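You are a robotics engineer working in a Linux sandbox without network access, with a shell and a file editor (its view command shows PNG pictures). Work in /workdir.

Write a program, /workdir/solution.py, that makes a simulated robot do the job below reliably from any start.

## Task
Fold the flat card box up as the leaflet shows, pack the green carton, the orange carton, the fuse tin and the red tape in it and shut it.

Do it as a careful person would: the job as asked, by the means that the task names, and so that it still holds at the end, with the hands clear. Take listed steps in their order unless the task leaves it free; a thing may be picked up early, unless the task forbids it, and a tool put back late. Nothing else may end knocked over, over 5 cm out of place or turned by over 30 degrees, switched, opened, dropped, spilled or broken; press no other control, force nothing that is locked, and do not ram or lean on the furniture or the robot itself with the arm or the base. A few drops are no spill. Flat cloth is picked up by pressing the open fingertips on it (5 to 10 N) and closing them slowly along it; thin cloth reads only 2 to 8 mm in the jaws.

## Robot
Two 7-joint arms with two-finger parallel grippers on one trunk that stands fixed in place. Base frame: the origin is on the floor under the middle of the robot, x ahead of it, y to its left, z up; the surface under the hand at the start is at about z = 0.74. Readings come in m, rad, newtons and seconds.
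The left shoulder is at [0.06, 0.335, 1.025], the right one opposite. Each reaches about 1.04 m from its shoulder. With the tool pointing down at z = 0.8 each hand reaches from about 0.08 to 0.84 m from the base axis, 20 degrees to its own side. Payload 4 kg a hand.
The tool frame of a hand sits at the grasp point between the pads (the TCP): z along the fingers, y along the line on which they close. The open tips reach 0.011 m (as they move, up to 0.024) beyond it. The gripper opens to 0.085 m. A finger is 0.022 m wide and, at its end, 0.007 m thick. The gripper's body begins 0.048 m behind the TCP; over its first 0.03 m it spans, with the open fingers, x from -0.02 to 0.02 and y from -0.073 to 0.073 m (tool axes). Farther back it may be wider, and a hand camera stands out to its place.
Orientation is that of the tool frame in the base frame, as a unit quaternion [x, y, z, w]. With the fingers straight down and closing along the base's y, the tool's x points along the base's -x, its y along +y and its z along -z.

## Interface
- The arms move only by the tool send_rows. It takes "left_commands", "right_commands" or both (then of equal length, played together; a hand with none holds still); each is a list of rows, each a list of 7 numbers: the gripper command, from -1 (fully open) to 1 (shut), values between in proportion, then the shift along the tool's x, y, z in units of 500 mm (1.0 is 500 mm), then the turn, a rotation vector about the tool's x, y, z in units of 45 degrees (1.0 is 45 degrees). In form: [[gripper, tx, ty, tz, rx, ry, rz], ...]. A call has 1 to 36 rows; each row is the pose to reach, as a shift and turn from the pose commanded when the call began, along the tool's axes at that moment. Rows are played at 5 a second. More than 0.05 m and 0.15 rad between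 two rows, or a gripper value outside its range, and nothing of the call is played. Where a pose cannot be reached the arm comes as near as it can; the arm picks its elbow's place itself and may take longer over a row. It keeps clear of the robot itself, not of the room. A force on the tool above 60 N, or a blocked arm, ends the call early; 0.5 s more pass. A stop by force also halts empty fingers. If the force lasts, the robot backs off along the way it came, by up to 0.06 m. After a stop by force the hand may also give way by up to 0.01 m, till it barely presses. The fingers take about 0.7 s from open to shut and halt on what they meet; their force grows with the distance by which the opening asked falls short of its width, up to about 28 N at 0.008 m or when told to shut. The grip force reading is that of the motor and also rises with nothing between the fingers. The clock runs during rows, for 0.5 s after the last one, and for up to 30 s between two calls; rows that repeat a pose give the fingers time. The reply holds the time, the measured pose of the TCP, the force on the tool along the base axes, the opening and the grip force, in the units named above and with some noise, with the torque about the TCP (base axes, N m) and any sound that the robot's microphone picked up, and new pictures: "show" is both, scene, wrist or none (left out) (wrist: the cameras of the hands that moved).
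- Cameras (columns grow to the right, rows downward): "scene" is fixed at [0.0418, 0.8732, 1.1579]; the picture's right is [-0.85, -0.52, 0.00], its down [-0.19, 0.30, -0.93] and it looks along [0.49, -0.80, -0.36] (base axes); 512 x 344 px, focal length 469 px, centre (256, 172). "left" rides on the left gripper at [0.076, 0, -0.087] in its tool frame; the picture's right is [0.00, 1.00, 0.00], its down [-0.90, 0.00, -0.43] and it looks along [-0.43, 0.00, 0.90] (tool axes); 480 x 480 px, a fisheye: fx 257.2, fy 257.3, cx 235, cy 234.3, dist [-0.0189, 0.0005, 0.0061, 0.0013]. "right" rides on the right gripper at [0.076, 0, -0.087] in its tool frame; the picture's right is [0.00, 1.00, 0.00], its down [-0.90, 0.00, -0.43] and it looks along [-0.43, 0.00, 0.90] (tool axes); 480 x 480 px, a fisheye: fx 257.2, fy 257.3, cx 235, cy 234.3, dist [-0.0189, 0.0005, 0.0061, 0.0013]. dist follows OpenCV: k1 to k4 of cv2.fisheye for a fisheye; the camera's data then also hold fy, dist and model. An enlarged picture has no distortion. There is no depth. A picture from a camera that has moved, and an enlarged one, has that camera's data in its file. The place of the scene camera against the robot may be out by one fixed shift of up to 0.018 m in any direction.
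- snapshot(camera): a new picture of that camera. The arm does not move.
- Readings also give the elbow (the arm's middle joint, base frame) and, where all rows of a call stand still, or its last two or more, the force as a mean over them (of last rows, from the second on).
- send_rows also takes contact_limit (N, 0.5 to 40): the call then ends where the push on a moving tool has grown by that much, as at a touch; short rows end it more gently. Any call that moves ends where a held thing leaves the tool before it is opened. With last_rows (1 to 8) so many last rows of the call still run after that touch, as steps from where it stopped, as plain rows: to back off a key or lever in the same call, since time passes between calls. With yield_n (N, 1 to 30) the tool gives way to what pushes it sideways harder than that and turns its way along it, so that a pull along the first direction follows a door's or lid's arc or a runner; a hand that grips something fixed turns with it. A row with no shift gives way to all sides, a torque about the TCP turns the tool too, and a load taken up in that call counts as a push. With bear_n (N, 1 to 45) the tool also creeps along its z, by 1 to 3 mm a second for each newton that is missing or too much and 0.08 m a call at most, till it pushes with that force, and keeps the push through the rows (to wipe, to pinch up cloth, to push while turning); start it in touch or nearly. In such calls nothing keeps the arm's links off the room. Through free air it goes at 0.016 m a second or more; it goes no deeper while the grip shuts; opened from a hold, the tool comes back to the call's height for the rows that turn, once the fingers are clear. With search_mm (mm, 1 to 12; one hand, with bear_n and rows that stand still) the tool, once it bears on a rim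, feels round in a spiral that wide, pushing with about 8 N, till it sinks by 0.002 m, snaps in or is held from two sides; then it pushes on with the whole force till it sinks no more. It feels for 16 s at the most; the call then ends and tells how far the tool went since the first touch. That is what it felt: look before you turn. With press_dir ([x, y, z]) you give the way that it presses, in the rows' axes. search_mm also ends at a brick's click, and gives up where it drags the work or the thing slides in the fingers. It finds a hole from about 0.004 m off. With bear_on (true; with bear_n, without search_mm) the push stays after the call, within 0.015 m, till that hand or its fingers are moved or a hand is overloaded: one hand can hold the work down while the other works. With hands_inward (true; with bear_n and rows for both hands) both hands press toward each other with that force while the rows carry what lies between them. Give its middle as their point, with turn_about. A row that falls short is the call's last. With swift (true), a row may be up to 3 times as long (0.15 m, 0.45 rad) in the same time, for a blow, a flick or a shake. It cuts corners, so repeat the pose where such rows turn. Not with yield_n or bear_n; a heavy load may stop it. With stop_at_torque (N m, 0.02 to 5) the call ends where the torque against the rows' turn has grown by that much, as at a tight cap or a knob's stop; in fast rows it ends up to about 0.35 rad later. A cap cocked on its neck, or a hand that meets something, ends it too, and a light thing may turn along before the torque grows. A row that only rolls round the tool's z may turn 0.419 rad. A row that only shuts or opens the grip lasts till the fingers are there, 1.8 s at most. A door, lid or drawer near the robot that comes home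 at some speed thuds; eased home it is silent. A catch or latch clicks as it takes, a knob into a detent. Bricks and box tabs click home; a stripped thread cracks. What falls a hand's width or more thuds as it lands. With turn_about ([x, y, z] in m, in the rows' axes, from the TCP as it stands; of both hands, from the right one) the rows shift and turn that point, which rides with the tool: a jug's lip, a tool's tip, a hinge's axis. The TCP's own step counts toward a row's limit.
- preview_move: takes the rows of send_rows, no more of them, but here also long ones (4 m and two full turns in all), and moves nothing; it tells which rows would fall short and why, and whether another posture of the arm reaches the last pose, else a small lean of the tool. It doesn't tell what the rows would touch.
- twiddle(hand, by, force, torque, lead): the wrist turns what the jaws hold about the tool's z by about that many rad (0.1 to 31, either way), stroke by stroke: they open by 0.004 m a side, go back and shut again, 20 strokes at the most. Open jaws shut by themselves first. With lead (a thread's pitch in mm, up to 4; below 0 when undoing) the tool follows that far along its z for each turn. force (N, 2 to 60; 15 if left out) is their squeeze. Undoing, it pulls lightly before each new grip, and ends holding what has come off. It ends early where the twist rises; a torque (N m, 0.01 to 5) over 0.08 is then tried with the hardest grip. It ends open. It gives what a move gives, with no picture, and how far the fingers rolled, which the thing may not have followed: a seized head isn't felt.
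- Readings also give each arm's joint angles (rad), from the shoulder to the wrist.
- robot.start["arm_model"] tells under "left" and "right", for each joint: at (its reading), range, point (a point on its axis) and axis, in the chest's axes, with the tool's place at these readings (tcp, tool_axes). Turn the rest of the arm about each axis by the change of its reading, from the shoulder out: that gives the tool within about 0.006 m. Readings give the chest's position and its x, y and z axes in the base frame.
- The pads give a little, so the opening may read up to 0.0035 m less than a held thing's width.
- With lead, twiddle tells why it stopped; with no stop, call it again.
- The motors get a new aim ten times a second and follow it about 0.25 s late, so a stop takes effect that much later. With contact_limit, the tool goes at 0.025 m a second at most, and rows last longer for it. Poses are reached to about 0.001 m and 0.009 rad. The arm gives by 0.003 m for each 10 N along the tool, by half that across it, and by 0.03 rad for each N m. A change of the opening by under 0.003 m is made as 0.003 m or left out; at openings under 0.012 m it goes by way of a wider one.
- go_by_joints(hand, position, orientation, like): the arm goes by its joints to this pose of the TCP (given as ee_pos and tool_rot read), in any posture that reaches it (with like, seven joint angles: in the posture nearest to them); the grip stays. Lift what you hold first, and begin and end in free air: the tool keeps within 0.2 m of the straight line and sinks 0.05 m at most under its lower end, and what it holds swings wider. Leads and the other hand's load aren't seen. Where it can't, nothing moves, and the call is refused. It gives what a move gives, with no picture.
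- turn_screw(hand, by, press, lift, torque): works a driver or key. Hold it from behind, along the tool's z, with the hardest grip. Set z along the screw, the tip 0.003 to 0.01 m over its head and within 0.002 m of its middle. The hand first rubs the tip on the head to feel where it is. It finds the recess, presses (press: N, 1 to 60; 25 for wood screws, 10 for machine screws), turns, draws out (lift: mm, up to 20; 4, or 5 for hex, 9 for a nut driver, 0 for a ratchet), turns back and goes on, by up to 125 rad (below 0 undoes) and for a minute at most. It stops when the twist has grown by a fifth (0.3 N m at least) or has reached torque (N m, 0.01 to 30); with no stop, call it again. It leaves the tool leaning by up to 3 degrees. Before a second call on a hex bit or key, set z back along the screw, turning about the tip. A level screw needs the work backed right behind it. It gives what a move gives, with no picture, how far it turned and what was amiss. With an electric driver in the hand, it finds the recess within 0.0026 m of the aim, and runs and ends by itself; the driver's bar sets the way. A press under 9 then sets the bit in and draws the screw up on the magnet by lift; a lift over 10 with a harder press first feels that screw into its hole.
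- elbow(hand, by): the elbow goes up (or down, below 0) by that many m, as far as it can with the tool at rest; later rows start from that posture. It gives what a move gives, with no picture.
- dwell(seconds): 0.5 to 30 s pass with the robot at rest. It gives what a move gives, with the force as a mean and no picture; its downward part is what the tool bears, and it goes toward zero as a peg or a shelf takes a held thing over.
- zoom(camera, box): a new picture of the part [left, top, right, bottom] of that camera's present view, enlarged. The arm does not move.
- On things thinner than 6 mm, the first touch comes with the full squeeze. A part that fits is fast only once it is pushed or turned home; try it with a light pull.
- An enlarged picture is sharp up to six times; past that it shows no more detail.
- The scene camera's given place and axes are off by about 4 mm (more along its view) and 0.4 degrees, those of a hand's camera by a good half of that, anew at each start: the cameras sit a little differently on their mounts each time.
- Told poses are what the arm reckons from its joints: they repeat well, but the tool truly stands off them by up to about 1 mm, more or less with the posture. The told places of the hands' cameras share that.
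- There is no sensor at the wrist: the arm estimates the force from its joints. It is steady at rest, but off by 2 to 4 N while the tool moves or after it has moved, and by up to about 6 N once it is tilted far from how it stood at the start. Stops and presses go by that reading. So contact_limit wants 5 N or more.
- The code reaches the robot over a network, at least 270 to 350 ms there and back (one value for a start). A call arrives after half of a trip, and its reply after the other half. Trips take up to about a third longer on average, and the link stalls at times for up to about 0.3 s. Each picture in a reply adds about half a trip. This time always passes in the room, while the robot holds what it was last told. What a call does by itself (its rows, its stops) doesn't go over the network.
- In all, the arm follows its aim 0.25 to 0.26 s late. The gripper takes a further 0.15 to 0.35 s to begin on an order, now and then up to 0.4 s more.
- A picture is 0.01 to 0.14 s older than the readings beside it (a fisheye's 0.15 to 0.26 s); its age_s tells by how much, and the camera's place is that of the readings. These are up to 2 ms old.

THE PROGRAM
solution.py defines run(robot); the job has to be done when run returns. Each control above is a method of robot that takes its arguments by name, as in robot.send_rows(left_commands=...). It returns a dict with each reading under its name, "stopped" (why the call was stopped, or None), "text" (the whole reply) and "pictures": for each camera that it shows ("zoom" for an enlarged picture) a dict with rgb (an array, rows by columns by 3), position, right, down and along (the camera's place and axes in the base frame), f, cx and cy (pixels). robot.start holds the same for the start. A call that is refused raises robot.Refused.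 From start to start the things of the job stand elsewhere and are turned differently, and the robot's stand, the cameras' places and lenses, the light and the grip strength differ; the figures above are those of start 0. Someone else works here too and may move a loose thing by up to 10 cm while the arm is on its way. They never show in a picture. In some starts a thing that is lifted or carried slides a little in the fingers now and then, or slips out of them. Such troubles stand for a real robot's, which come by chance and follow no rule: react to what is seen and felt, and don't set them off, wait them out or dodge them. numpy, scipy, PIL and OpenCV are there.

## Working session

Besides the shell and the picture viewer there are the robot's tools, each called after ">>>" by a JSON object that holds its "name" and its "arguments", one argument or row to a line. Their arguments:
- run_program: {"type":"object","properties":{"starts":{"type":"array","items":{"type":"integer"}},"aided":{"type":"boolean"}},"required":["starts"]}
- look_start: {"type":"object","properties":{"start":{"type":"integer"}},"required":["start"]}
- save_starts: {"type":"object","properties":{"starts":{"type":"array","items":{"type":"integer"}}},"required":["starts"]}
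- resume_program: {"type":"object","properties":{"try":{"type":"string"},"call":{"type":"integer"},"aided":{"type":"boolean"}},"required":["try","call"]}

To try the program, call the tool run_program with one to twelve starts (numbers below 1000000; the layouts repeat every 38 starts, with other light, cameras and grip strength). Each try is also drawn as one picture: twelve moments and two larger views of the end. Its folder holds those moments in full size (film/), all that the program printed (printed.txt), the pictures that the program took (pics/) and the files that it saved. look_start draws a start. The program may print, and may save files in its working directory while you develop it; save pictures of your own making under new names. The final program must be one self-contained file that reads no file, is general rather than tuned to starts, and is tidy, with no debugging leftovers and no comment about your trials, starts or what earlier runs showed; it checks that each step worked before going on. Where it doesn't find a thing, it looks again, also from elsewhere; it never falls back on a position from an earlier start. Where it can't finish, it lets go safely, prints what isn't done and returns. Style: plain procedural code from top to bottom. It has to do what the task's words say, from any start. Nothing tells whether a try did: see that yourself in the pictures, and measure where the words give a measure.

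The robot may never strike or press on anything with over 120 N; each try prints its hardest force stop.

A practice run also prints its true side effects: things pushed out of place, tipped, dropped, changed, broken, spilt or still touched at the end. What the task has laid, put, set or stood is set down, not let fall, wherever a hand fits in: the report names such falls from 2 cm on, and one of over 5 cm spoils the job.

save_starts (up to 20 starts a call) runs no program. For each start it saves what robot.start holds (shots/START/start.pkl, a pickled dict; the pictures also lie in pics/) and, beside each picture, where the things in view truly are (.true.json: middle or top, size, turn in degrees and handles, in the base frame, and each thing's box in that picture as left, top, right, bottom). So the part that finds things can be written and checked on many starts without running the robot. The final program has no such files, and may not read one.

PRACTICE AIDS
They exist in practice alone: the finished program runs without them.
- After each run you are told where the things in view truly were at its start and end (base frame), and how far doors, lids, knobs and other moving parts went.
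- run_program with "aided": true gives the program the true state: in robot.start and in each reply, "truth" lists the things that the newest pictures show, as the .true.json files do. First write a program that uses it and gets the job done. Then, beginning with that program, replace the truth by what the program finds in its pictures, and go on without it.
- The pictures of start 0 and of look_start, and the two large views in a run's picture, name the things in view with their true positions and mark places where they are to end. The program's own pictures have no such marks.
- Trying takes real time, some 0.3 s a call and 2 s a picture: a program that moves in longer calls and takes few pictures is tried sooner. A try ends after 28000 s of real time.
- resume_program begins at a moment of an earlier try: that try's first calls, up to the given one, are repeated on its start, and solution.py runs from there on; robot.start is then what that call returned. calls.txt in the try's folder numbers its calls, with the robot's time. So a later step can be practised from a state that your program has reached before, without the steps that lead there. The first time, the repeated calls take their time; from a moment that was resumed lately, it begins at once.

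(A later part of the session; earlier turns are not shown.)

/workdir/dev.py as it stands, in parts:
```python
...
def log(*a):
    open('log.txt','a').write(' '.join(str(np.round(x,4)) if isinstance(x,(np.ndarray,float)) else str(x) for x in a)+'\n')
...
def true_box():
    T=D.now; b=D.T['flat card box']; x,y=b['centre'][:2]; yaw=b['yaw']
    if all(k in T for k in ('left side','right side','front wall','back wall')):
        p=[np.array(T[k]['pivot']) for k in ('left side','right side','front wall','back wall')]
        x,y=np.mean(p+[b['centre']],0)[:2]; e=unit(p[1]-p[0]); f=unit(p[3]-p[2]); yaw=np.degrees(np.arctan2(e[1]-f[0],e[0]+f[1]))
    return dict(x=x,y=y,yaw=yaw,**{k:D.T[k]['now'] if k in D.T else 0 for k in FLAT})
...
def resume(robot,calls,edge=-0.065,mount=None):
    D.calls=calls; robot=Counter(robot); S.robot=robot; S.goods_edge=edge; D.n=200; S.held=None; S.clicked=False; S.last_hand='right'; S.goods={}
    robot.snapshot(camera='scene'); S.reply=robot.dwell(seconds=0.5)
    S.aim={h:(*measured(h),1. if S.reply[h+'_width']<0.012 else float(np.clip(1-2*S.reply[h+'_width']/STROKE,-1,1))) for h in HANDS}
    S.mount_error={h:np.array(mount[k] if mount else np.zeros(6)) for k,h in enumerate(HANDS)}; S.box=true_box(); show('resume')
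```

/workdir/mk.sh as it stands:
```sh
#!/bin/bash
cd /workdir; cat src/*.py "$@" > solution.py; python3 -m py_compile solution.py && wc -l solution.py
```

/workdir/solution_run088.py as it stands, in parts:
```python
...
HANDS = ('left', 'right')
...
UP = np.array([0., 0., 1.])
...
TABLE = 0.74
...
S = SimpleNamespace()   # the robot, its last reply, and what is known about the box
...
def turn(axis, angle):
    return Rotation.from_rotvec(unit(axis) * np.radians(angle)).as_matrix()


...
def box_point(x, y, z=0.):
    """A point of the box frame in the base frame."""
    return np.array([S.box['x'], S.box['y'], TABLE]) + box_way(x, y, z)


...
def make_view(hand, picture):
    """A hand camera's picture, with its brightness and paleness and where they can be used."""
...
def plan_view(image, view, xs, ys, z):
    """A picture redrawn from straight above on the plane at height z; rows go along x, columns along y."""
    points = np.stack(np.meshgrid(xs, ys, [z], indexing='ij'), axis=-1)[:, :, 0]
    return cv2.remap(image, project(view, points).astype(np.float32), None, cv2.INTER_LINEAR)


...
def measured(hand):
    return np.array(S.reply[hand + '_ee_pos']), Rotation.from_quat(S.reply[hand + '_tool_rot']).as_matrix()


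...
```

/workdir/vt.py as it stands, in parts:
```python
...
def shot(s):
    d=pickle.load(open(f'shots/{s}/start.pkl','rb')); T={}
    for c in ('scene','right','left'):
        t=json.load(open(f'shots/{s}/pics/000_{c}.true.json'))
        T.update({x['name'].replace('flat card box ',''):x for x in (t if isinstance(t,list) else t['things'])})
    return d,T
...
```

View /workdir/m.png

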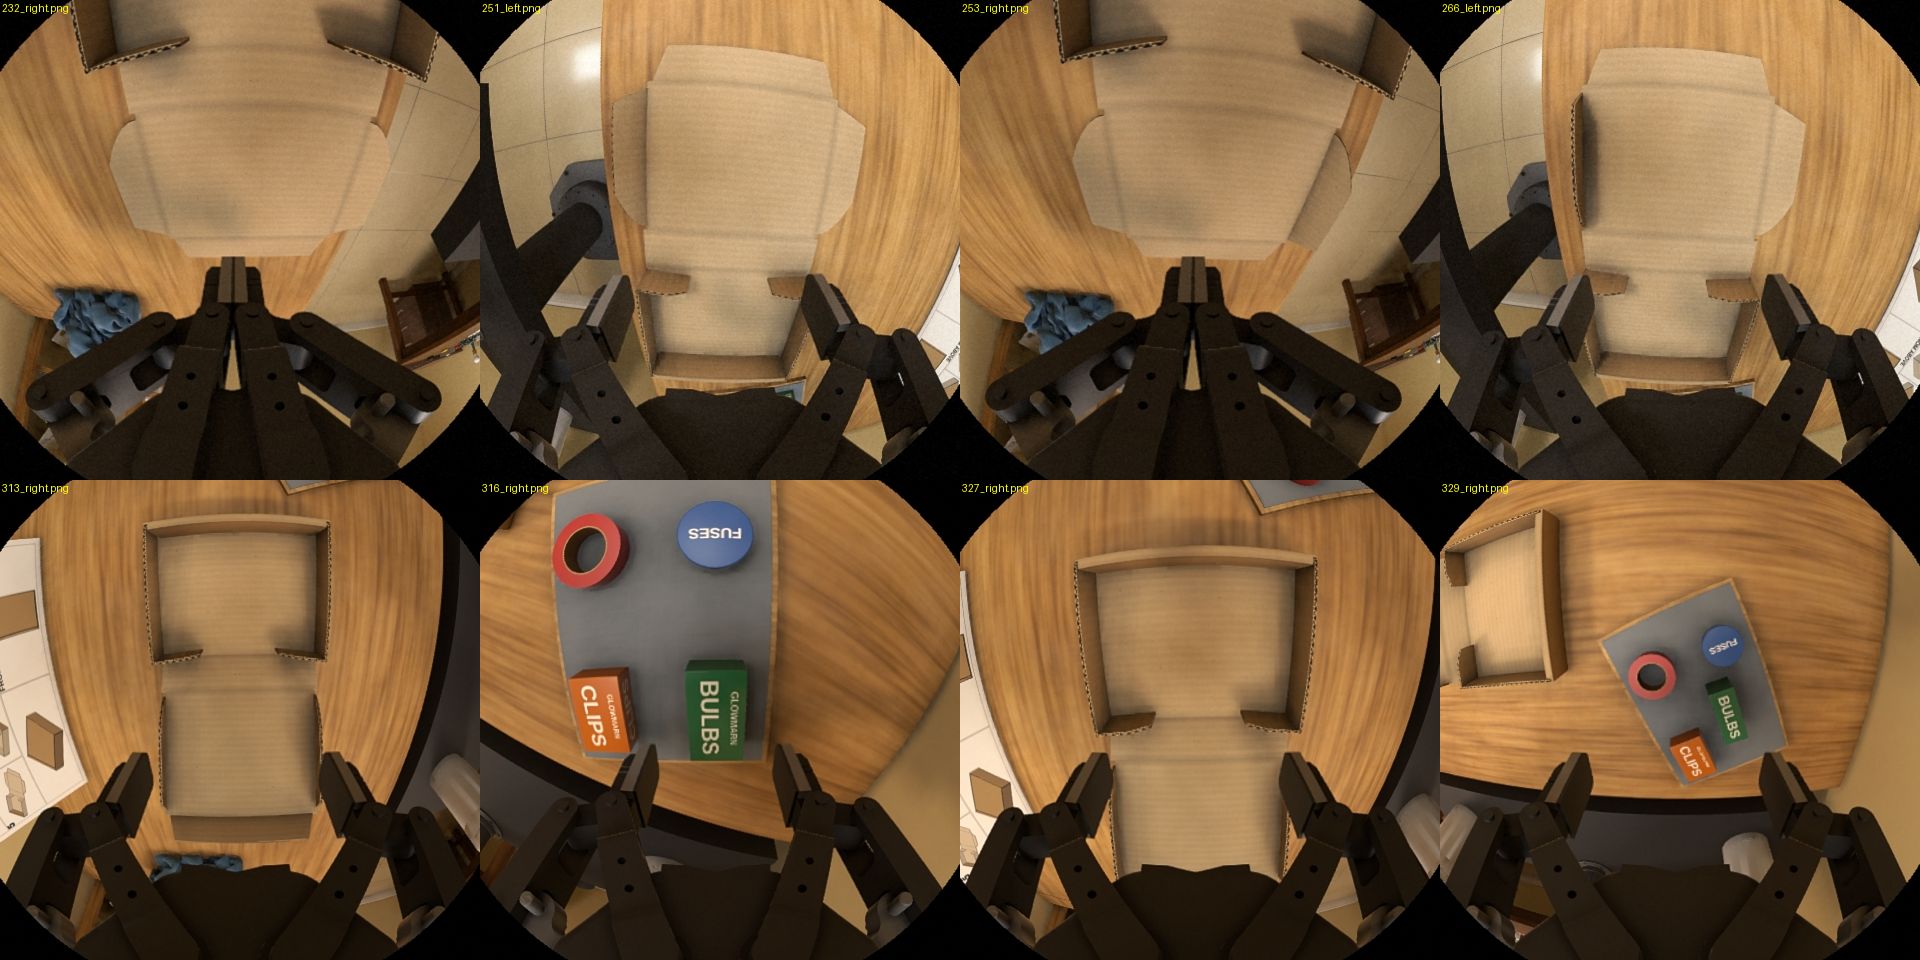

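```bash
cd /workdir; cat > t25.py <<'E'
from vt import *
import os
o=[]
for s in sorted(map(int,os.listdir('shots'))):
    d,T=shot(s); g=lambda k:T[k]['centre'][0] if k in T else 0
    o.append((g('box leaflet'),s,g('flat card box'),g('blue t-shirt')))
print(' | '.join('%d: leaf %.2f box %.2f'%(s,l,b) for l,s,b,t in sorted(o)[::-1][:14]), len(o), sum(x[0]==0 for x in o))
E
python3 t25.py; cat > x13.py <<'E'


def run(robot):
    resume(robot,202,-0.03,[[0]*6,[0]*6]); t=true_box(); log(t['x'],t['y'],t['yaw'])
    for h in HANDS:
        p,R=measured(h); log(h,np.round((p+R[:,2]*0.024-box_point(0,0))@turn(UP,S.box['yaw'])*1e3),S.reply[h+'_ft_force'])
    print(open('log.txt').read())
E
./mk.sh dev.py x13.py
```

```text
10: leaf 0.88 box 0.43 | 37: leaf 0.00 box 0.48 | 36: leaf 0.00 box 0.44 | 35: leaf 0.00 box 0.61 | 34: leaf 0.00 box 0.47 | 33: leaf 0.00 box 0.51 | 32: leaf 0.00 box 0.43 | 31: leaf 0.00 box 0.42 | 30: leaf 0.00 box 0.46 | 29: leaf 0.00 box 0.61 | 28: leaf 0.00 box 0.43 | 27: leaf 0.00 box 0.48 | 26: leaf 0.00 box 0.52 | 25: leaf 0.00 box 0.42 38 37
1478 solution.py
```

>>> {"name": "resume_program", "arguments": {
  "try": "088_start6162",
  "call": 205,
  "aided": true
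}}

```text
start 6162: the program ran to its end; ended at 496 s after 2 calls; force stops 1, the hardest at 60 N; side effects: spares lid is still touched; spares left dust is still touched; picture: runs/089_start6162/film.png
truly, at the start (base frame, m): flat card box middle [0.624, 0.157, 0.741], turned -1.0 degrees; green carton middle [0.628, -0.102, 0.765], turned 11.0 degrees; flat card box inside top [0.624, 0.159, 0.743], turned -1.0 degrees; orange carton middle [0.644, -0.184, 0.763], turned 11.0 degrees; fuse tin middle [0.513, -0.124, 0.761], turned -79.0 degrees; red tape middle [0.529, -0.206, 0.76], turned -79.0 degrees; small goods board middle [0.575, -0.155, 0.745], turned -79.0 degrees; flat card box left side middle [0.505, 0.159, 0.741], turned to 0.0 degrees (shut 90.0, open 0.0); flat card box left back ear middle [0.507, 0.263, 0.741], turned to 0.0 degrees (shut 90.0, open 0.0); flat card box back wall middle [0.626, 0.261, 0.741], turned to -0.0 degrees (shut 90.0, open 0.0); flat card box left front ear middle [0.503, 0.052, 0.741], turned to -0.0 degrees (shut 90.0, open 0.0); flat card box left lid wing middle [0.518, 0.365, 0.741], turned to 0.0 degrees (shut 90.0, open 0.0); flat card box front wall middle [0.622, 0.053, 0.741], turned to -0.0 degrees (shut 90.0, open 0.0); flat card box lid middle [0.628, 0.36, 0.741], turned to 0.0 degrees (shut 90.0, open 0.0); flat card box wall top middle [0.622, 0.027, 0.741], turned to -0.0 degrees (shut 90.0, open 0.0); flat card box inner wall middle [0.622, 0.001, 0.741], turned to 0.0 degrees (shut 90.0, open 0.0)
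truly, at the end (base frame, m): flat card box middle [0.526, 0.106, 0.742], turned -3.0 degrees; green carton middle [0.628, -0.102, 0.765], turned 11.0 degrees; flat card box inside top [0.526, 0.108, 0.743], turned -3.0 degrees; orange carton middle [0.644, -0.184, 0.763], turned 11.0 degrees; fuse tin middle [0.513, -0.124, 0.761], turned -79.0 degrees; red tape middle [0.529, -0.206, 0.76], turned -79.0 degrees; flat card box left lid wing middle [0.44, 0.317, 0.758], turned to 73.3 degrees (shut 90.0, open 0.0); flat card box lid middle [0.537, 0.309, 0.741], turned to 0.0 degrees (shut 90.0, open 0.0); flat card box back wall middle [0.532, 0.21, 0.742], turned to -0.0 degrees (shut 90.0, open 0.0); flat card box right back ear middle [0.601, 0.179, 0.764], turned to 93.9 degrees (shut 90.0, open 0.0); flat card box left back ear middle [0.459, 0.186, 0.764], turned to 95.7 degrees (shut 90.0, open 0.0); flat card box right lid wing middle [0.646, 0.306, 0.742], turned to 0.1 degrees (shut 90.0, open 0.0); flat card box lid flap middle [0.542, 0.404, 0.742], turned to 0.1 degrees (shut 90.0, open 0.0); flat card box right side middle [0.623, 0.101, 0.764], turned to 89.3 degrees (shut 90.0, open 0.0); flat card box left side middle [0.429, 0.112, 0.764], turned to 89.2 degrees (shut 90.0, open 0.0); flat card box inner wall middle [0.522, 0.032, 0.764], turned to 88.0 degrees (shut 90.0, open 0.0)
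truly, parts that move: flat card box left side turns from 90 (shut) to 0 (open) degrees: 0 at the start, 0 to 160.9 on the way, 89.2 at the end; flat card box left back ear turns from 90 (shut) to 0 (open) degrees: 0 at the start, -78.8 to 172 on the way, 95.7 at the end; flat card box back wall turns from 90 (shut) to 0 (open) degrees: -0 at the start, -0.1 to 0.6 on the way, -0 at the end; flat card box left front ear turns from 90 (shut) to 0 (open) degrees: -0 at the start, -78.9 to 164.7 on the way, 89.6 at the end; flat card box left lid wing turns from 90 (shut) to 0 (open) degrees: 0 at the start, 0 to 75.4 on the way, 73.3 at the end; flat card box front wall turns from 90 (shut) to 0 (open) degrees: -0 at the start, -0 to 90.7 on the way, 89.3 at the end; flat card box lid turns from 90 (shut) to 0 (open) degrees: 0 at the start, 0 to 0.1 on the way, 0 at the end; flat card box wall top turns from 90 (shut) to 0 (open) degrees: -0 at the start, -0 to 117.5 on the way, 91.1 at the end
resume IW=88 LS=89 LBE=96 LLW=73 RS=89 RBE=94
0.526 0.106 -3.0
left [-110.  211.   30.] [-2.1, 2.3, 0.2]
right [  3. 174.   8.] [0.7, 0.3, 2.3]
```

```bash
cd /workdir; cat > t26.py <<'E'
from vt import *
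import os,re
S.mount_error={h:np.zeros(6) for h in HANDS}
def pic(f):
    j=json.load(open(f[:-4]+'.json')); j['rgb']=np.array(Image.open(f).convert('RGB')); return j
res={}
for d in sorted(glob.glob('runs/08[0458]_start*')+glob.glob('runs/06[369]_start*'))[::-1]:
    s=int(d.split('start')[1]); L=s%38
    if L in res: continue
    fs=sorted(glob.glob(d+'/pics/*_right.png'))
    if len(fs)<25: continue
    v=make_view('right',pic(fs[-2])); xs=np.arange(0.15,0.45,0.002); ys=np.arange(-0.12,0.1,0.005)
    if v.position[2]<1: continue
    p=plan_view(np.log(v.rgb),v,xs,ys,TABLE); g=np.median(np.linalg.norm(p[2:]-p[:-2],axis=2),axis=1)
    ok=xs[1:-1]<0.402
    res[L]=round(float(xs[1:-1][ok][g[ok].argmax()]),3)
print(sorted(((x,L) for L,x in res.items()),reverse=True))
E
python3 t26.py; for d in runs/0[4-8]*_start*; do s=${d##*start}; L=$((s%38)); if [ -f $d/log.txt ] && { [ $L = 6 ] || [ $L = 5 ] || [ $L = 29 ] || [ $L = 35 ]; } && grep -q fold_wing $d/log.txt; then echo "$d L$L"; awk '/^fold_wing left/{f=1} /^fold_flap/{f=0} f' $d/log.txt | grep -E "look|FAIL" | awk '{printf "%s %s; ",$4,$5}'; echo; fi; done
```

```text
[(0.224, 26), (0.222, 5), (0.22, 32), (0.22, 29), (0.22, 23), (0.22, 14), (0.22, 6), (0.218, 36), (0.218, 33), (0.218, 21), (0.218, 7), (0.218, 3), (0.216, 30), (0.216, 27), (0.214, 24), (0.214, 1), (0.214, 0), (0.212, 35), (0.212, 19), (0.212, 8), (0.21, 15), (0.208, 13), (0.204, 17), (0.202, 31), (0.202, 22), (0.202, 18), (0.202, 9), (0.202, 4), (0.2, 20), (0.2, 16), (0.2, 12), (0.2, 10), (0.2, 2), (0.198, 37), (0.198, 34), (0.198, 11), (0.196, 25), (0.194, 28)]
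runs/040_start5 L5
e(4.7,-0.5,0.3) (0.512,0.039,1); e(2.6,-0.2,0.2) LLW103/99; e(4.6,0.9,0.1) (0.510,0.037,1); e(3.0,-0.9,0.8) RLW97/99; 
runs/040_start6 L6
e(3.0,0.8,0.8) (0.512,0.105,2); e(2.0,0.7,0.8) LLW103/99; e(3.4,2.0,0.7) (0.509,0.102,2); e(1.5,0.3,0.3) RLW96/99; 
runs/045_start29 L29
e(-0.6,0.3,0.5) (0.519,0.039,0); e(-0.2,0.6,0.2) LLW97/99; e(-0.8,0.5,0.1) (0.516,0.037,0); e(0.0,1.4,-0.3) RLW98/99; 
runs/045_start35 L35
e(-1.0,1.4,0.2) (0.518,0.036,0); e(-1.0,-0.1,0.1) LLW104/99; e(-1.2,1.9,-0.0) (0.516,0.034,0); e(-0.6,0.9,-0.3) RLW98/99; 
runs/080_start871 L35
e(0.7,-0.4,0.1) (0.519,0.039,0); e(0.7,-0.2,-0.1) LLW103/99; e(0.8,-0.0,0.1) (0.517,0.037,0); e(1.7,-0.3,0.4) RLW97/99; 
runs/084_start3569 L35
e(-0.6,0.4,-0.5) (0.519,0.038,1); e(-0.7,-0.2,0.4) LLW96/98; e(-0.0,0.3,0.5) (0.516,0.037,0); e(-0.3,0.4,0.2) RLW97/98; 
```

```bash
cd /workdir && cp solution_run088.py solution.py && diff solution.py solution_run088.py && python3 -m py_compile solution.py && wc solution.py && ls && ls -d */ | head -50
```

```text
 1361  8318 63043 solution.py
__pycache__
brief.sh
crop.py
dev.py
dev_truth.py
e.py
ed1.py
ed2.py
ed3.py
ed4.py
ed5.py
ed6.py
final.sh
goods_res.pkl
goods_set.pkl
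last.sh
lg.sh
lib0.py
lib1.py
m.png
m770.png
m770b.png
m775.png
m782.png
mk.sh
mont.py
o17.png
o22.png
ops1.py
ops2.py
p_exp.py
p_shut.py
pics
prog.py
rs.sh
runs
shots
sol_040.py
solution.py
solution_run069.py
solution_run085.py
solution_run088.py
src
src_040
src_045
src_056
src_062
src_066
src_084
src_088
src_bak1
src_final
start0
sub.py
t1.py
t10.py
t11.py
t12.py
t13.py
t14.py
t15.py
t16.py
t17.py
t18.py
t19.py
t2.py
t20.py
t21.py
t22.pkl
t22.py
t23.py
t24.py
t25.py
t26.py
t3.py
t4.py
t5.py
t6.py
t7.py
t8.py
t9.py
tab.py
v1.py
v2.py
v3.py
vt.py
x1.py
x10.py
x11.py
x12.py
x13.py
x2.py
x3.py
x4.py
x5.py
x6.py
x7.py
x8.py
x9.py
x_res.py
__pycache__/
pics/
runs/
shots/
src/
src_040/
src_045/
src_056/
src_062/
src_066/
src_084/
src_088/
src_bak1/
src_final/
start0/
```

```bash
cd /workdir && sed -n 1,420p solution.py
```

```text
"""Folds a flat card box, packs four goods in it and shuts it.

Box frame: origin on the table under the middle of the box's floor, X across the box,
Y from the front wall toward the lid, Z up. Lengths are in metres, angles in degrees.
"""
import re
from types import SimpleNamespace

import cv2
import numpy as np
from scipy.ndimage import gaussian_filter1d, map_coordinates
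from scipy.spatial.transform import Rotation

HANDS = ('left', 'right')
OWN_SIDE = {'left': np.array([0., 1., 0.]), 'right': np.array([0., -1., 0.])}
UP = np.array([0., 0., 1.])
SHOULDER = {hand: np.array([0.06, 0., 1.025]) + 0.335 * side for hand, side in OWN_SIDE.items()}
WRIST = 0.334           # from the shut fingertips to the middle of the wrist
REACH = (0.27, 0.7)     # from the shoulder to the middle of the wrist, at the least and at the most
STROKE = 0.085          # widest opening of the jaws
WORK_X = 0.52           # how far ahead of the robot the box is folded
OVER_LID = 0.26         # height at which a hand clears the lid while it stands upright
TABLE = 0.74
CARD = 0.0027           # thickness of the card
SQUEEZE = 0.0035        # by how much the opening asked falls short of the width of the goods


def strip(near, far, half_near, half_far):
    return [(-half_near, near), (half_near, near), (half_far, far), (-half_far, far)]


# Panel: (panel it hangs on, way it points when flat, place of its crease along that way,
# outline in the flat blank, beginning with the crease).
PANELS = {
    'floor': (None, (0, 1), 0., strip(-0.0815, 0.0815, 0.0965, 0.0965)),
    'front wall': ('floor', (0, -1), 0.0815, strip(-0.0815, -0.1266, 0.0995, 0.0995)),
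    'wall top': ('front wall', (0, -1), 0.1266, strip(-0.1266, -0.1335, 0.0955, 0.0955)),
    'inner wall': ('wall top', (0, -1), 0.1335, strip(-0.1335, -0.1768, 0.0932, 0.0908)),
    'back wall': ('floor', (0, 1), 0.0815, strip(0.0815, 0.1263, 0.0995, 0.0995)),
    'lid': ('back wall', (0, 1), 0.1263, strip(0.1263, 0.2796, 0.0925, 0.0925)),
    'lid flap': ('lid', (0, 1), 0.2796, strip(0.2796, 0.3163, 0.087, 0.076)),
}
SIDES = {'left': -1, 'right': 1}
ENDS = {'front': -1, 'back': 1}
for side, sign in SIDES.items():
    for name, parent, way, crease, outline in (
            ('side', 'floor', (sign, 0), 0.0965,
             [(0.0965, -0.0785), (0.0965, 0.0785), (0.1413, 0.0785), (0.1413, -0.0785)]),
            ('front ear', side + ' side', (0, -1), 0.0785,
             [(0.1002, -0.0785), (0.1397, -0.0785), (0.1397, -0.1165), (0.1292, -0.1367), (0.1002, -0.1367)]),
            ('back ear', side + ' side', (0, 1), 0.0785,
             [(0.1002, 0.0785), (0.1397, 0.0785), (0.1397, 0.1105), (0.1292, 0.131), (0.1002, 0.131)]),
            ('lid wing', 'lid', (sign, 0), 0.0925,
             [(0.0925, 0.133), (0.0925, 0.273), (0.1287, 0.259), (0.1287, 0.174), (0.118, 0.152), (0.106, 0.139)])):
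        PANELS[f'{side} {name}'] = (parent, way, crease, [(sign * x, y) for x, y in outline])
FLAT = dict.fromkeys(list(PANELS)[1:], 0)
LOCKED = {name: 89.5 for name in FLAT if 'side' in name or 'front' in name} | {'wall top': 92, 'inner wall': 87}
SHUT = {'back wall': 87, 'lid': 93, 'lid flap': 90}

# For each of the goods: its size, its place in the box, its hue less that of the table's wood,
# the saturation from which that hue counts, and how pale it may be against the wood (the tin's base is bare metal).
GOODS = {
    'green carton': dict(size=(0.066, 0.038, 0.028), place=(-0.041, 0.032), hue=(35, 150), vivid=0.1, pale=0.47),
    'orange carton': dict(size=(0.06, 0.04, 0.024), place=(0.041, 0.032), hue=(-18, -4), vivid=0.2, pale=0.47),
    'fuse tin': dict(size=(0.045, 0.045, 0.02), place=(-0.04, -0.029), hue=(165, 220), vivid=0.18, pale=0.9),
    'red tape': dict(size=(0.052, 0.052, 0.019), place=(0.038, -0.029), hue=(-42, -17), vivid=0.25, pale=0.47),
}
FAINT, CLEAR = 0.37, 0.6    # scores of a match that needs a second look and of one that does not

S = SimpleNamespace()   # the robot, its last reply, and what is known about the box


class Failed(Exception):
    """A step that could not be done."""


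def require(condition, trouble):
    if not condition:
        raise Failed(trouble)


# ---------------------------------------------------------------- geometry

def unit(v):
    return np.asarray(v, float) / np.linalg.norm(v)


def turn(axis, angle):
    return Rotation.from_rotvec(unit(axis) * np.radians(angle)).as_matrix()


def cos(angle):
    return np.cos(np.radians(angle))


def sin(angle):
    return np.sin(np.radians(angle))


def level(angle):
    return np.array([cos(angle), sin(angle), 0.])


def rising(way, angle):
    """The level direction `way`, raised by `angle`."""
    return way * cos(angle) + UP * sin(angle)


def box_way(x, y, z=0.):
    """A direction of the box frame in the base frame."""
    return turn(UP, S.box['yaw']) @ (x, y, z)


def box_point(x, y, z=0.):
    """A point of the box frame in the base frame."""
    return np.array([S.box['x'], S.box['y'], TABLE]) + box_way(x, y, z)


def panel_frames(box):
    """For each panel, the rotation and shift that take the flat blank to where the panel is."""
    frames = {}
    for name, (parent, (x, y), crease, _) in PANELS.items():
        if parent is None:
            frames[name] = turn(UP, box['yaw']), np.array([box['x'], box['y'], TABLE + CARD / 2])
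        elif box[name] == 0:
            frames[name] = frames[parent]
        else:
            rotation, shift = frames[parent]
            fold, hinge = turn((y, -x, 0), box[name]), np.array([x, y, 0]) * crease
            frames[name] = rotation @ fold, shift + rotation @ (hinge - fold @ hinge)
    return frames


# ---------------------------------------------------------------- pictures

def project(view, points):
    """Pixels at which a hand camera shows points of the base frame."""
    p = (points - view.position) @ view.axes
    radius = np.hypot(p[..., 0], p[..., 1]) + 1e-9
    angle = np.minimum(np.arctan2(radius, p[..., 2]), 1.5)
    bent = angle * np.polyval([*view.dist[::-1], 1], angle ** 2)
    return view.centre + view.focus * p[..., :2] * (bent / radius)[..., None]


def sample(image, pixels):
    return map_coordinates(image, [pixels[..., 1], pixels[..., 0]], order=1)


def mount(view, error):
    """Places a view's camera, given the error of its mount (shift in mm, turn in degrees)."""
    view.position = view.told_position + view.told_axes @ error[:3] / 1000
    view.axes = view.told_axes @ Rotation.from_rotvec(np.radians(error[3:])).as_matrix()


def make_view(hand, picture):
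    """A hand camera's picture, with its brightness and paleness and where they can be used."""
    rgb = cv2.GaussianBlur(picture['rgb'].astype(np.float32), (0, 0), 0.7) + 8
    view = SimpleNamespace(
        hand=hand, rgb=rgb, dist=np.array(picture['dist']), told_position=np.array(picture['position']),
        told_axes=np.column_stack([picture['right'], picture['down'], picture['along']]),
        centre=np.array([picture['cx'], picture['cy']]), focus=np.array([picture['f'], picture['fy']]),
        layers=[np.log(rgb[..., 1]), 1.6 * np.log(rgb[..., 2] / rgb[..., 0])])
    mount(view, S.mount_error[hand])
    dark = (rgb.max(axis=2) < 0.3 * np.percentile(rgb[..., 0], 75)).astype(np.uint8)
    dark = cv2.dilate(cv2.morphologyEx(dark, cv2.MORPH_OPEN, np.ones((7, 7))), np.ones((9, 9)))
    dark[:4] = dark[-4:] = dark[:, :4] = dark[:, -4:] = 1
    view.clear = 1 - dark.astype(np.float32)
    return view


def cut_edges():
    """Cuts the panels' outlines into short pieces: panel, both ends, outward normal, whether on a crease."""
    pieces = []
    for name, (parent, _, _, outline) in PANELS.items():
        corners = np.array([(x, y, 0) for x, y in outline])
        for k, (a, b) in enumerate(zip(corners, np.roll(corners, -1, axis=0))):
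            outward = unit(np.cross(b - a, UP))
            outward *= np.sign(outward @ (a - corners.mean(axis=0)))
            ends = np.linspace(a, b, round(np.linalg.norm(b - a) / 0.014) + 1)
            for start, end in zip(ends, ends[1:]):
                beyond = tuple(((start + end) / 2 + outward * 0.0003)[:2] * 1000)
                joined = any(cv2.pointPolygonTest(np.float32(other[3]) * 1000, beyond, False) > 0
                             for other in PANELS.values())
                on_crease = k == 0 and parent is not None
                if on_crease or not joined:
                    pieces.append((name, (start, end), outward, on_crease))
    panel, ends, outward, on_crease = map(np.array, zip(*pieces))
    return SimpleNamespace(panel=panel, ends=ends, outward=outward, on_crease=on_crease,
                           index=np.array([list(PANELS).index(name) for name in panel]),
                           parent=np.array([list(PANELS).index(PANELS[name][0] or name) for name in panel]))


EDGES = cut_edges()


def edge_lines(box, eye, frames=None):
    """The ends of the edge pieces in the base frame, on the line that an eye sees of each."""
    rotations, shifts = map(np.array, zip(*(frames or panel_frames(box)).values()))
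    rotation, parent_normal = rotations[EDGES.index], rotations[EDGES.parent, :, 2]
    ends = np.einsum('nij,nkj->nki', rotation, EDGES.ends) + shifts[EDGES.index, None]
    normal, outward = rotation[:, :, 2], np.einsum('nij,nj->ni', rotation, EDGES.outward)
    sees_face, sees_parent, sees_cut = (np.sum((eye - ends[:, 0]) * way, axis=1, keepdims=True) > 0
                                        for way in (normal, parent_normal, outward))
    at_crease = (normal + parent_normal) * np.where(sees_face & sees_parent, 1, -0.7)
    at_cut = normal * np.where(sees_cut, 0, 2 * sees_face - 1)
    return ends + np.where(EDGES.on_crease[:, None], at_crease, at_cut)[:, None] * CARD / 2


def sharp_edges(box):
    """Which edge pieces stand out: the cut ones and those on a folded crease."""
    return ~EDGES.on_crease | np.array([abs(box.get(name, 0)) > 30 for name in PANELS])[EDGES.index]


def visible_edges(box, view):
    """The edge pieces in a picture: their ends in pixels and which of them nothing hides."""
    frames = panel_frames(box)
    ends = edge_lines(box, view.position, frames)
    pixels = project(view, ends)
    seen = sharp_edges(box) & (sample(view.clear, pixels).min(axis=1) > 0.9)
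    seen &= np.linalg.norm(pixels[:, 1] - pixels[:, 0], axis=1) > 3
    for name, (rotation, shift) in frames.items():
        eye, points = (view.position - shift) @ rotation, (ends.mean(axis=1) - shift) @ rotation
        behind = seen & (points[:, 2] * np.sign(eye[2]) < -CARD * 0.7)
        if behind.any():
            hit = (eye + (points[behind] - eye) * (eye[2] / (eye[2] - points[behind, 2]))[:, None])[:, :2]
            corners = np.array(PANELS[name][3])
            along, to_hit = np.roll(corners, -1, axis=0) - corners, hit[:, None] - corners
            hand_side = np.sign(along[:, 0] * to_hit[..., 1] - along[:, 1] * to_hit[..., 0])
            seen[behind] = abs(hand_side.sum(axis=1)) < len(corners)
    return pixels, seen


def contrast(view, ends, offsets):
    """How sharply a picture changes across edge pieces, at offsets (pixels) along their normals."""
    along = ends[:, 1] - ends[:, 0]
    normal = along[:, ::-1] * (1, -1) / np.linalg.norm(along, axis=1)[:, None]
    spots = ends[:, :1] + along[:, None] * np.linspace(0.1, 0.9, 5)[:, None]
    spots = spots[:, :, None] + normal[:, None, None] * np.asarray(offsets)[:, None]
    step = normal[:, None, None]
    change = sum((sample(layer, spots + step) - sample(layer, spots - step)) ** 2 for layer in view.layers)
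    return np.sqrt(change).mean(axis=1), normal


def support(box, view):
    """The share of the box's edges that a picture bears out."""
    pixels, seen = visible_edges(box, view)
    found = contrast(view, pixels[seen], [-1, 0, 1])[0].max(axis=1)
    return np.clip((found - 0.08) / 0.17, 0, 1).sum() / max(len(found), 25)


def refine(box, views, angles=(), skipped=(), calibrate=False, reaches=(8, 5, 3, 2)):
    """Fits the box's place, these fold angles and, if asked, the cameras' mounts to the pictures' edges."""
    keys = ['x', 'y', 'yaw', *angles]
    scale = np.array([0.001, 0.001, 0.2] + [1.] * len(angles))
    hands = HANDS if calibrate else ()
    prior = np.array([0.02] * 3 + [0.25] * len(angles) + [0.4, 0.4, 0.4, 4, 4, 4] * len(hands))

    def apply(values):
        for k, hand in enumerate(hands):
            S.mount_error[hand] = values[len(keys) + 6 * k:][:6]
            for view in views:
                if view.hand == hand:
                    mount(view, S.mount_error[hand])
        return {**box, **{key: box[key] + change for key, change in zip(keys, values[:len(keys)] * scale)}}

    def across(values):
        trial = apply(values)
        frames = panel_frames(trial)
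        return np.concatenate([
            np.sum(project(view, edge_lines(trial, view.position, frames)[seen]).mean(axis=1) * normal, axis=1)
            for view, seen, normal in used])

    values = np.concatenate([np.zeros(len(keys)), *(S.mount_error[hand] for hand in hands)])
    for reach in reaches:
        used, shift, weight = [], [], []
        offsets = np.arange(-reach - 1, reach + 1.1, 0.25)
        for view in views:
            pixels, seen = visible_edges(apply(values), view)
            seen &= ~np.isin(EDGES.panel, skipped)
            found, normal = contrast(view, pixels[seen], offsets)
            found = gaussian_filter1d(found, 4, axis=1)
            best = np.argmax(found * np.exp(-0.3 * (offsets / reach) ** 2), axis=1)
            used.append((view, seen, normal))
            shift.append(offsets[best])
            weight.append(np.clip((found.max(axis=1) - 0.07) / 0.15, 0, 1) * (abs(offsets[best]) <= reach))
        shift, weight, base = np.concatenate(shift), np.concatenate(weight), across(values)
        slope = np.column_stack([(across(values + 0.1 * e) - base) / 0.1 for e in np.eye(len(values))])
        change = np.zeros(len(values))
        for spread in np.geomspace(reach, 0.8, 6):
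            trust = weight / (1 + ((shift - slope @ change) / spread) ** 2) ** 2
            change = np.linalg.solve(slope.T * trust @ slope + np.diag(prior ** 2),
                                     slope.T * trust @ shift - prior ** 2 * values)
        values = values + change
    return apply(values)


def plan_view(image, view, xs, ys, z):
    """A picture redrawn from straight above on the plane at height z; rows go along x, columns along y."""
    points = np.stack(np.meshgrid(xs, ys, [z], indexing='ij'), axis=-1)[:, :, 0]
    return cv2.remap(image, project(view, points).astype(np.float32), None, cv2.INTER_LINEAR)


def search(box, views, span):
    """The box's best place within `span` of where it was taken to be, turned any way."""
    cell, margin, slack = 0.004, 88, int(span / 0.004)
    grid = np.arange(-margin - slack, margin + slack + 1) * cell
    middle = np.array([box['x'], box['y'], TABLE])
    ends = (edge_lines(box, middle + UP) - middle) @ turn(UP, box['yaw'])
    spots, along = ends.mean(axis=1), ends[:, 1] - ends[:, 0]
    storey = np.round((spots[:, 2] - CARD) / 0.011)
    useful = sharp_edges(box) & (storey < 11) & (abs(along[:, 2]) < 0.01)
    maps = {}
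    for height in np.unique(storey[useful]):
        total, count = 0, 0.3
        for view in views:
            plans = [plan_view(cv2.GaussianBlur(image, (0, 0), 1.2), view, middle[0] + grid, middle[1] + grid,
                               TABLE + CARD + height * 0.011) for image in (*view.layers, view.clear)]
            clear = cv2.erode(plans.pop(), np.ones((3, 3))) > 0.99
            slopes = [np.gradient(plan) for plan in plans]
            change = [np.hypot(*(dy * cos(a) - dx * sin(a) for dx, dy in slopes)) for a in range(0, 180, 15)]
            total, count = total + np.clip(np.array(change) / 0.15, 0, 1) * clear, count + clear
        maps[height] = [cv2.GaussianBlur(m, (0, 0), 1) - cv2.GaussianBlur(m, (0, 0), 5) for m in total / count]
    best, size = (-np.inf,), 2 * slack + 1
    for yaw in range(-180, 180, 2):
        cells = np.round(spots @ turn(UP, yaw).T / cell).astype(int) + margin
        slant = np.round((np.degrees(np.arctan2(along[:, 1], along[:, 0])) + yaw) / 15).astype(int) % 12
        score = sum(maps[z][k][i:i + size, j:j + size]
                    for z, k, (i, j, _) in zip(storey[useful], slant[useful], cells[useful]))
        best = max(best, (score.max(), yaw, *np.unravel_index(score.argmax(), score.shape)))
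    return {**box, 'x': box['x'] + (best[2] - slack) * cell, 'y': box['y'] + (best[3] - slack) * cell,
            'yaw': best[1]}


def merit(box, view):
    """How well a picture bears out a state of the box; edges that would lie on one another count once."""
    pixels, seen = visible_edges(box, view)
    pixels = pixels[seen]
    marks = np.clip((contrast(view, pixels, [-1, 0, 1])[0].max(axis=1) - 0.06) / 0.14, 0, 1)
    start, along = pixels[:, 0], pixels[:, 1] - pixels[:, 0]
    apart = pixels.mean(axis=1)[:, None] - start
    share = np.clip(np.sum(apart * along, axis=2) / np.sum(along ** 2, axis=1), 0, 1)
    crowd = np.sum(np.linalg.norm(apart - share[..., None] * along, axis=2) < 2.5, axis=1)
    return np.sum((marks - 0.4) / np.maximum(crowd, 1) * np.minimum(np.linalg.norm(along, axis=1) / 12, 1))


def states(box, name):
    """The fold angles that a panel, and those that move with it, may have after it has been worked on."""
    if name.endswith('side'):
        ears = [name.replace('side', end + ' ear') for end in ENDS]
        return [{name: a, **dict.fromkeys(ears, -40 if a > 83 else 0)} for a in range(0, 103, 3)]
    if name.endswith('ear') and box['front wall'] < 80:
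        return [{name: a, name.split()[0] + ' side': wall} for wall in (54, 62, 70, 78, 86) for a in range(-44, 110, 4)]
    if name == 'front wall':
        lying = [(top // 11, top, top // 15) for top in range(0, 64, 9)]
        half_up = [(wall, top, inner) for wall in (20, 35, 44, 52, 60) for top in (35, 50, 64)
                   for inner in (4, 35, 55, 77)]
        return [{name: wall, 'wall top': top, 'inner wall': inner}
                for wall, top, inner in (*lying, *half_up, (90, 94, 86))]
    if name == 'back wall':
        return ([{name: a, 'lid': 0} for a in range(0, 50, 2)]
                + [{name: a, 'lid': b, 'lid flap': 90 if a + b > 165 else 52}
                   for a in (46, 54, 62, 70, 78, 87) for b in range(5, 96, 3 if a < 87 else 2)])
    return [{name: a} for a in range(int(box[name]) - 20 if 'ear' in name else 0, 112, 2)]


def fit_box(box, view, panels):
    """The box as a picture shows it, near where it was taken to be; these panels may be folded any way."""
    choices = [states(box, name) for name in panels]
    loose = [name for choice in choices for name in choice[-1]]
    kept = {name: box[name] for name in FLAT if name not in loose}
    springy = [name for name in FLAT if box[name] != LOCKED.get(name) and name != 'back wall']
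    box = refine(box, [view], [name for name in springy if abs(kept.get(name, 0)) > 10], skipped=loose)
    for _ in range(2):
        box = {**box, **kept}
        slid = [{'x': box['x'] - by * sin(box['yaw']), 'y': box['y'] + by * cos(box['yaw'])}
                for by in np.linspace(-0.009, 0.009, 13)]
        for choice in (*choices, slid):
            box = max(({**box, **state} for state in choice), key=lambda trial: merit(trial, view))
        box = refine(box, [view], [name for name in springy if abs(box[name]) > 10], reaches=(3, 2))
    return {**box, **kept}, support(box, view)


def rim(name, size, yaws):
    """Points round the foot of one of the goods, from its middle, and the outward normal at each, for each yaw."""
    if 'carton' in name:
        outward = np.repeat(1j ** np.arange(4), 6)
        points = outward * (1 + 1j * np.tile(np.linspace(-0.85, 0.85, 6), 4))
    else:
        points = outward = np.exp(2j * np.pi * np.arange(24) / 24)
    points = (points.real * size[0] + 1j * points.imag * size[1]) / 2
    turned = np.exp(1j * np.radians(yaws))[:, None]
    return [np.stack([v.real, v.imag, 0 * v.real], axis=-1) for v in (points * turned, outward * turned)]


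def tint(view, name):
    """For each pixel: 1 in the colour of this one of the goods, 0 where pale as in a glare or on metal, else -1."""
    hue, vivid, light = cv2.split(cv2.cvtColor(np.maximum(view.rgb - 8, 0), cv2.COLOR_RGB2HSV))
    wood = (vivid > 0.35) & (view.clear > 0)
    low, high = GOODS[name]['hue']
    own = ((hue - np.median(hue[wood]) - low) % 360 < high - low) & (vivid > GOODS[name]['vivid'])
    light /= np.median(light[wood])
    pale = (vivid < GOODS[name]['pale'] * np.median(vivid[wood])) & (light > 0.45) & (view.clear > 0)
    return np.float32(np.where(own & (light > 0.25), 1, np.where(pale, 0, -1)))


def likeness(view, image, name, size, places, gap):
    """How like one of the goods a picture (log colours and tint) is at each place (x, y, z of the foot, yaw)."""
    def look(points):
        return cv2.remap(image, project(view, points).astype(np.float32), None, cv2.INTER_LINEAR,
                         borderMode=cv2.BORDER_REPLICATE)

    def edge(line):
        across, along = (np.linalg.norm((look(line - way * gap) - look(line + way * gap))[..., :3], axis=-1)
                         for way in (outward, np.cross(outward, UP)))
        return (across / (across + 0.3) + (across - along) / (across + along + 0.03)) / 2

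    foot, outward = rim(name, size, places[:, 3])
    foot, top = foot + places[:, None, :3], UP * size[2]
    outline = foot + top * (np.sum((view.position - foot) * outward, axis=-1, keepdims=True) < 0)
    colour = look(foot + top - outward * 0.005)[..., 3] - np.maximum(look(outline + outward * 2 * gap)[..., 3], 0)
```

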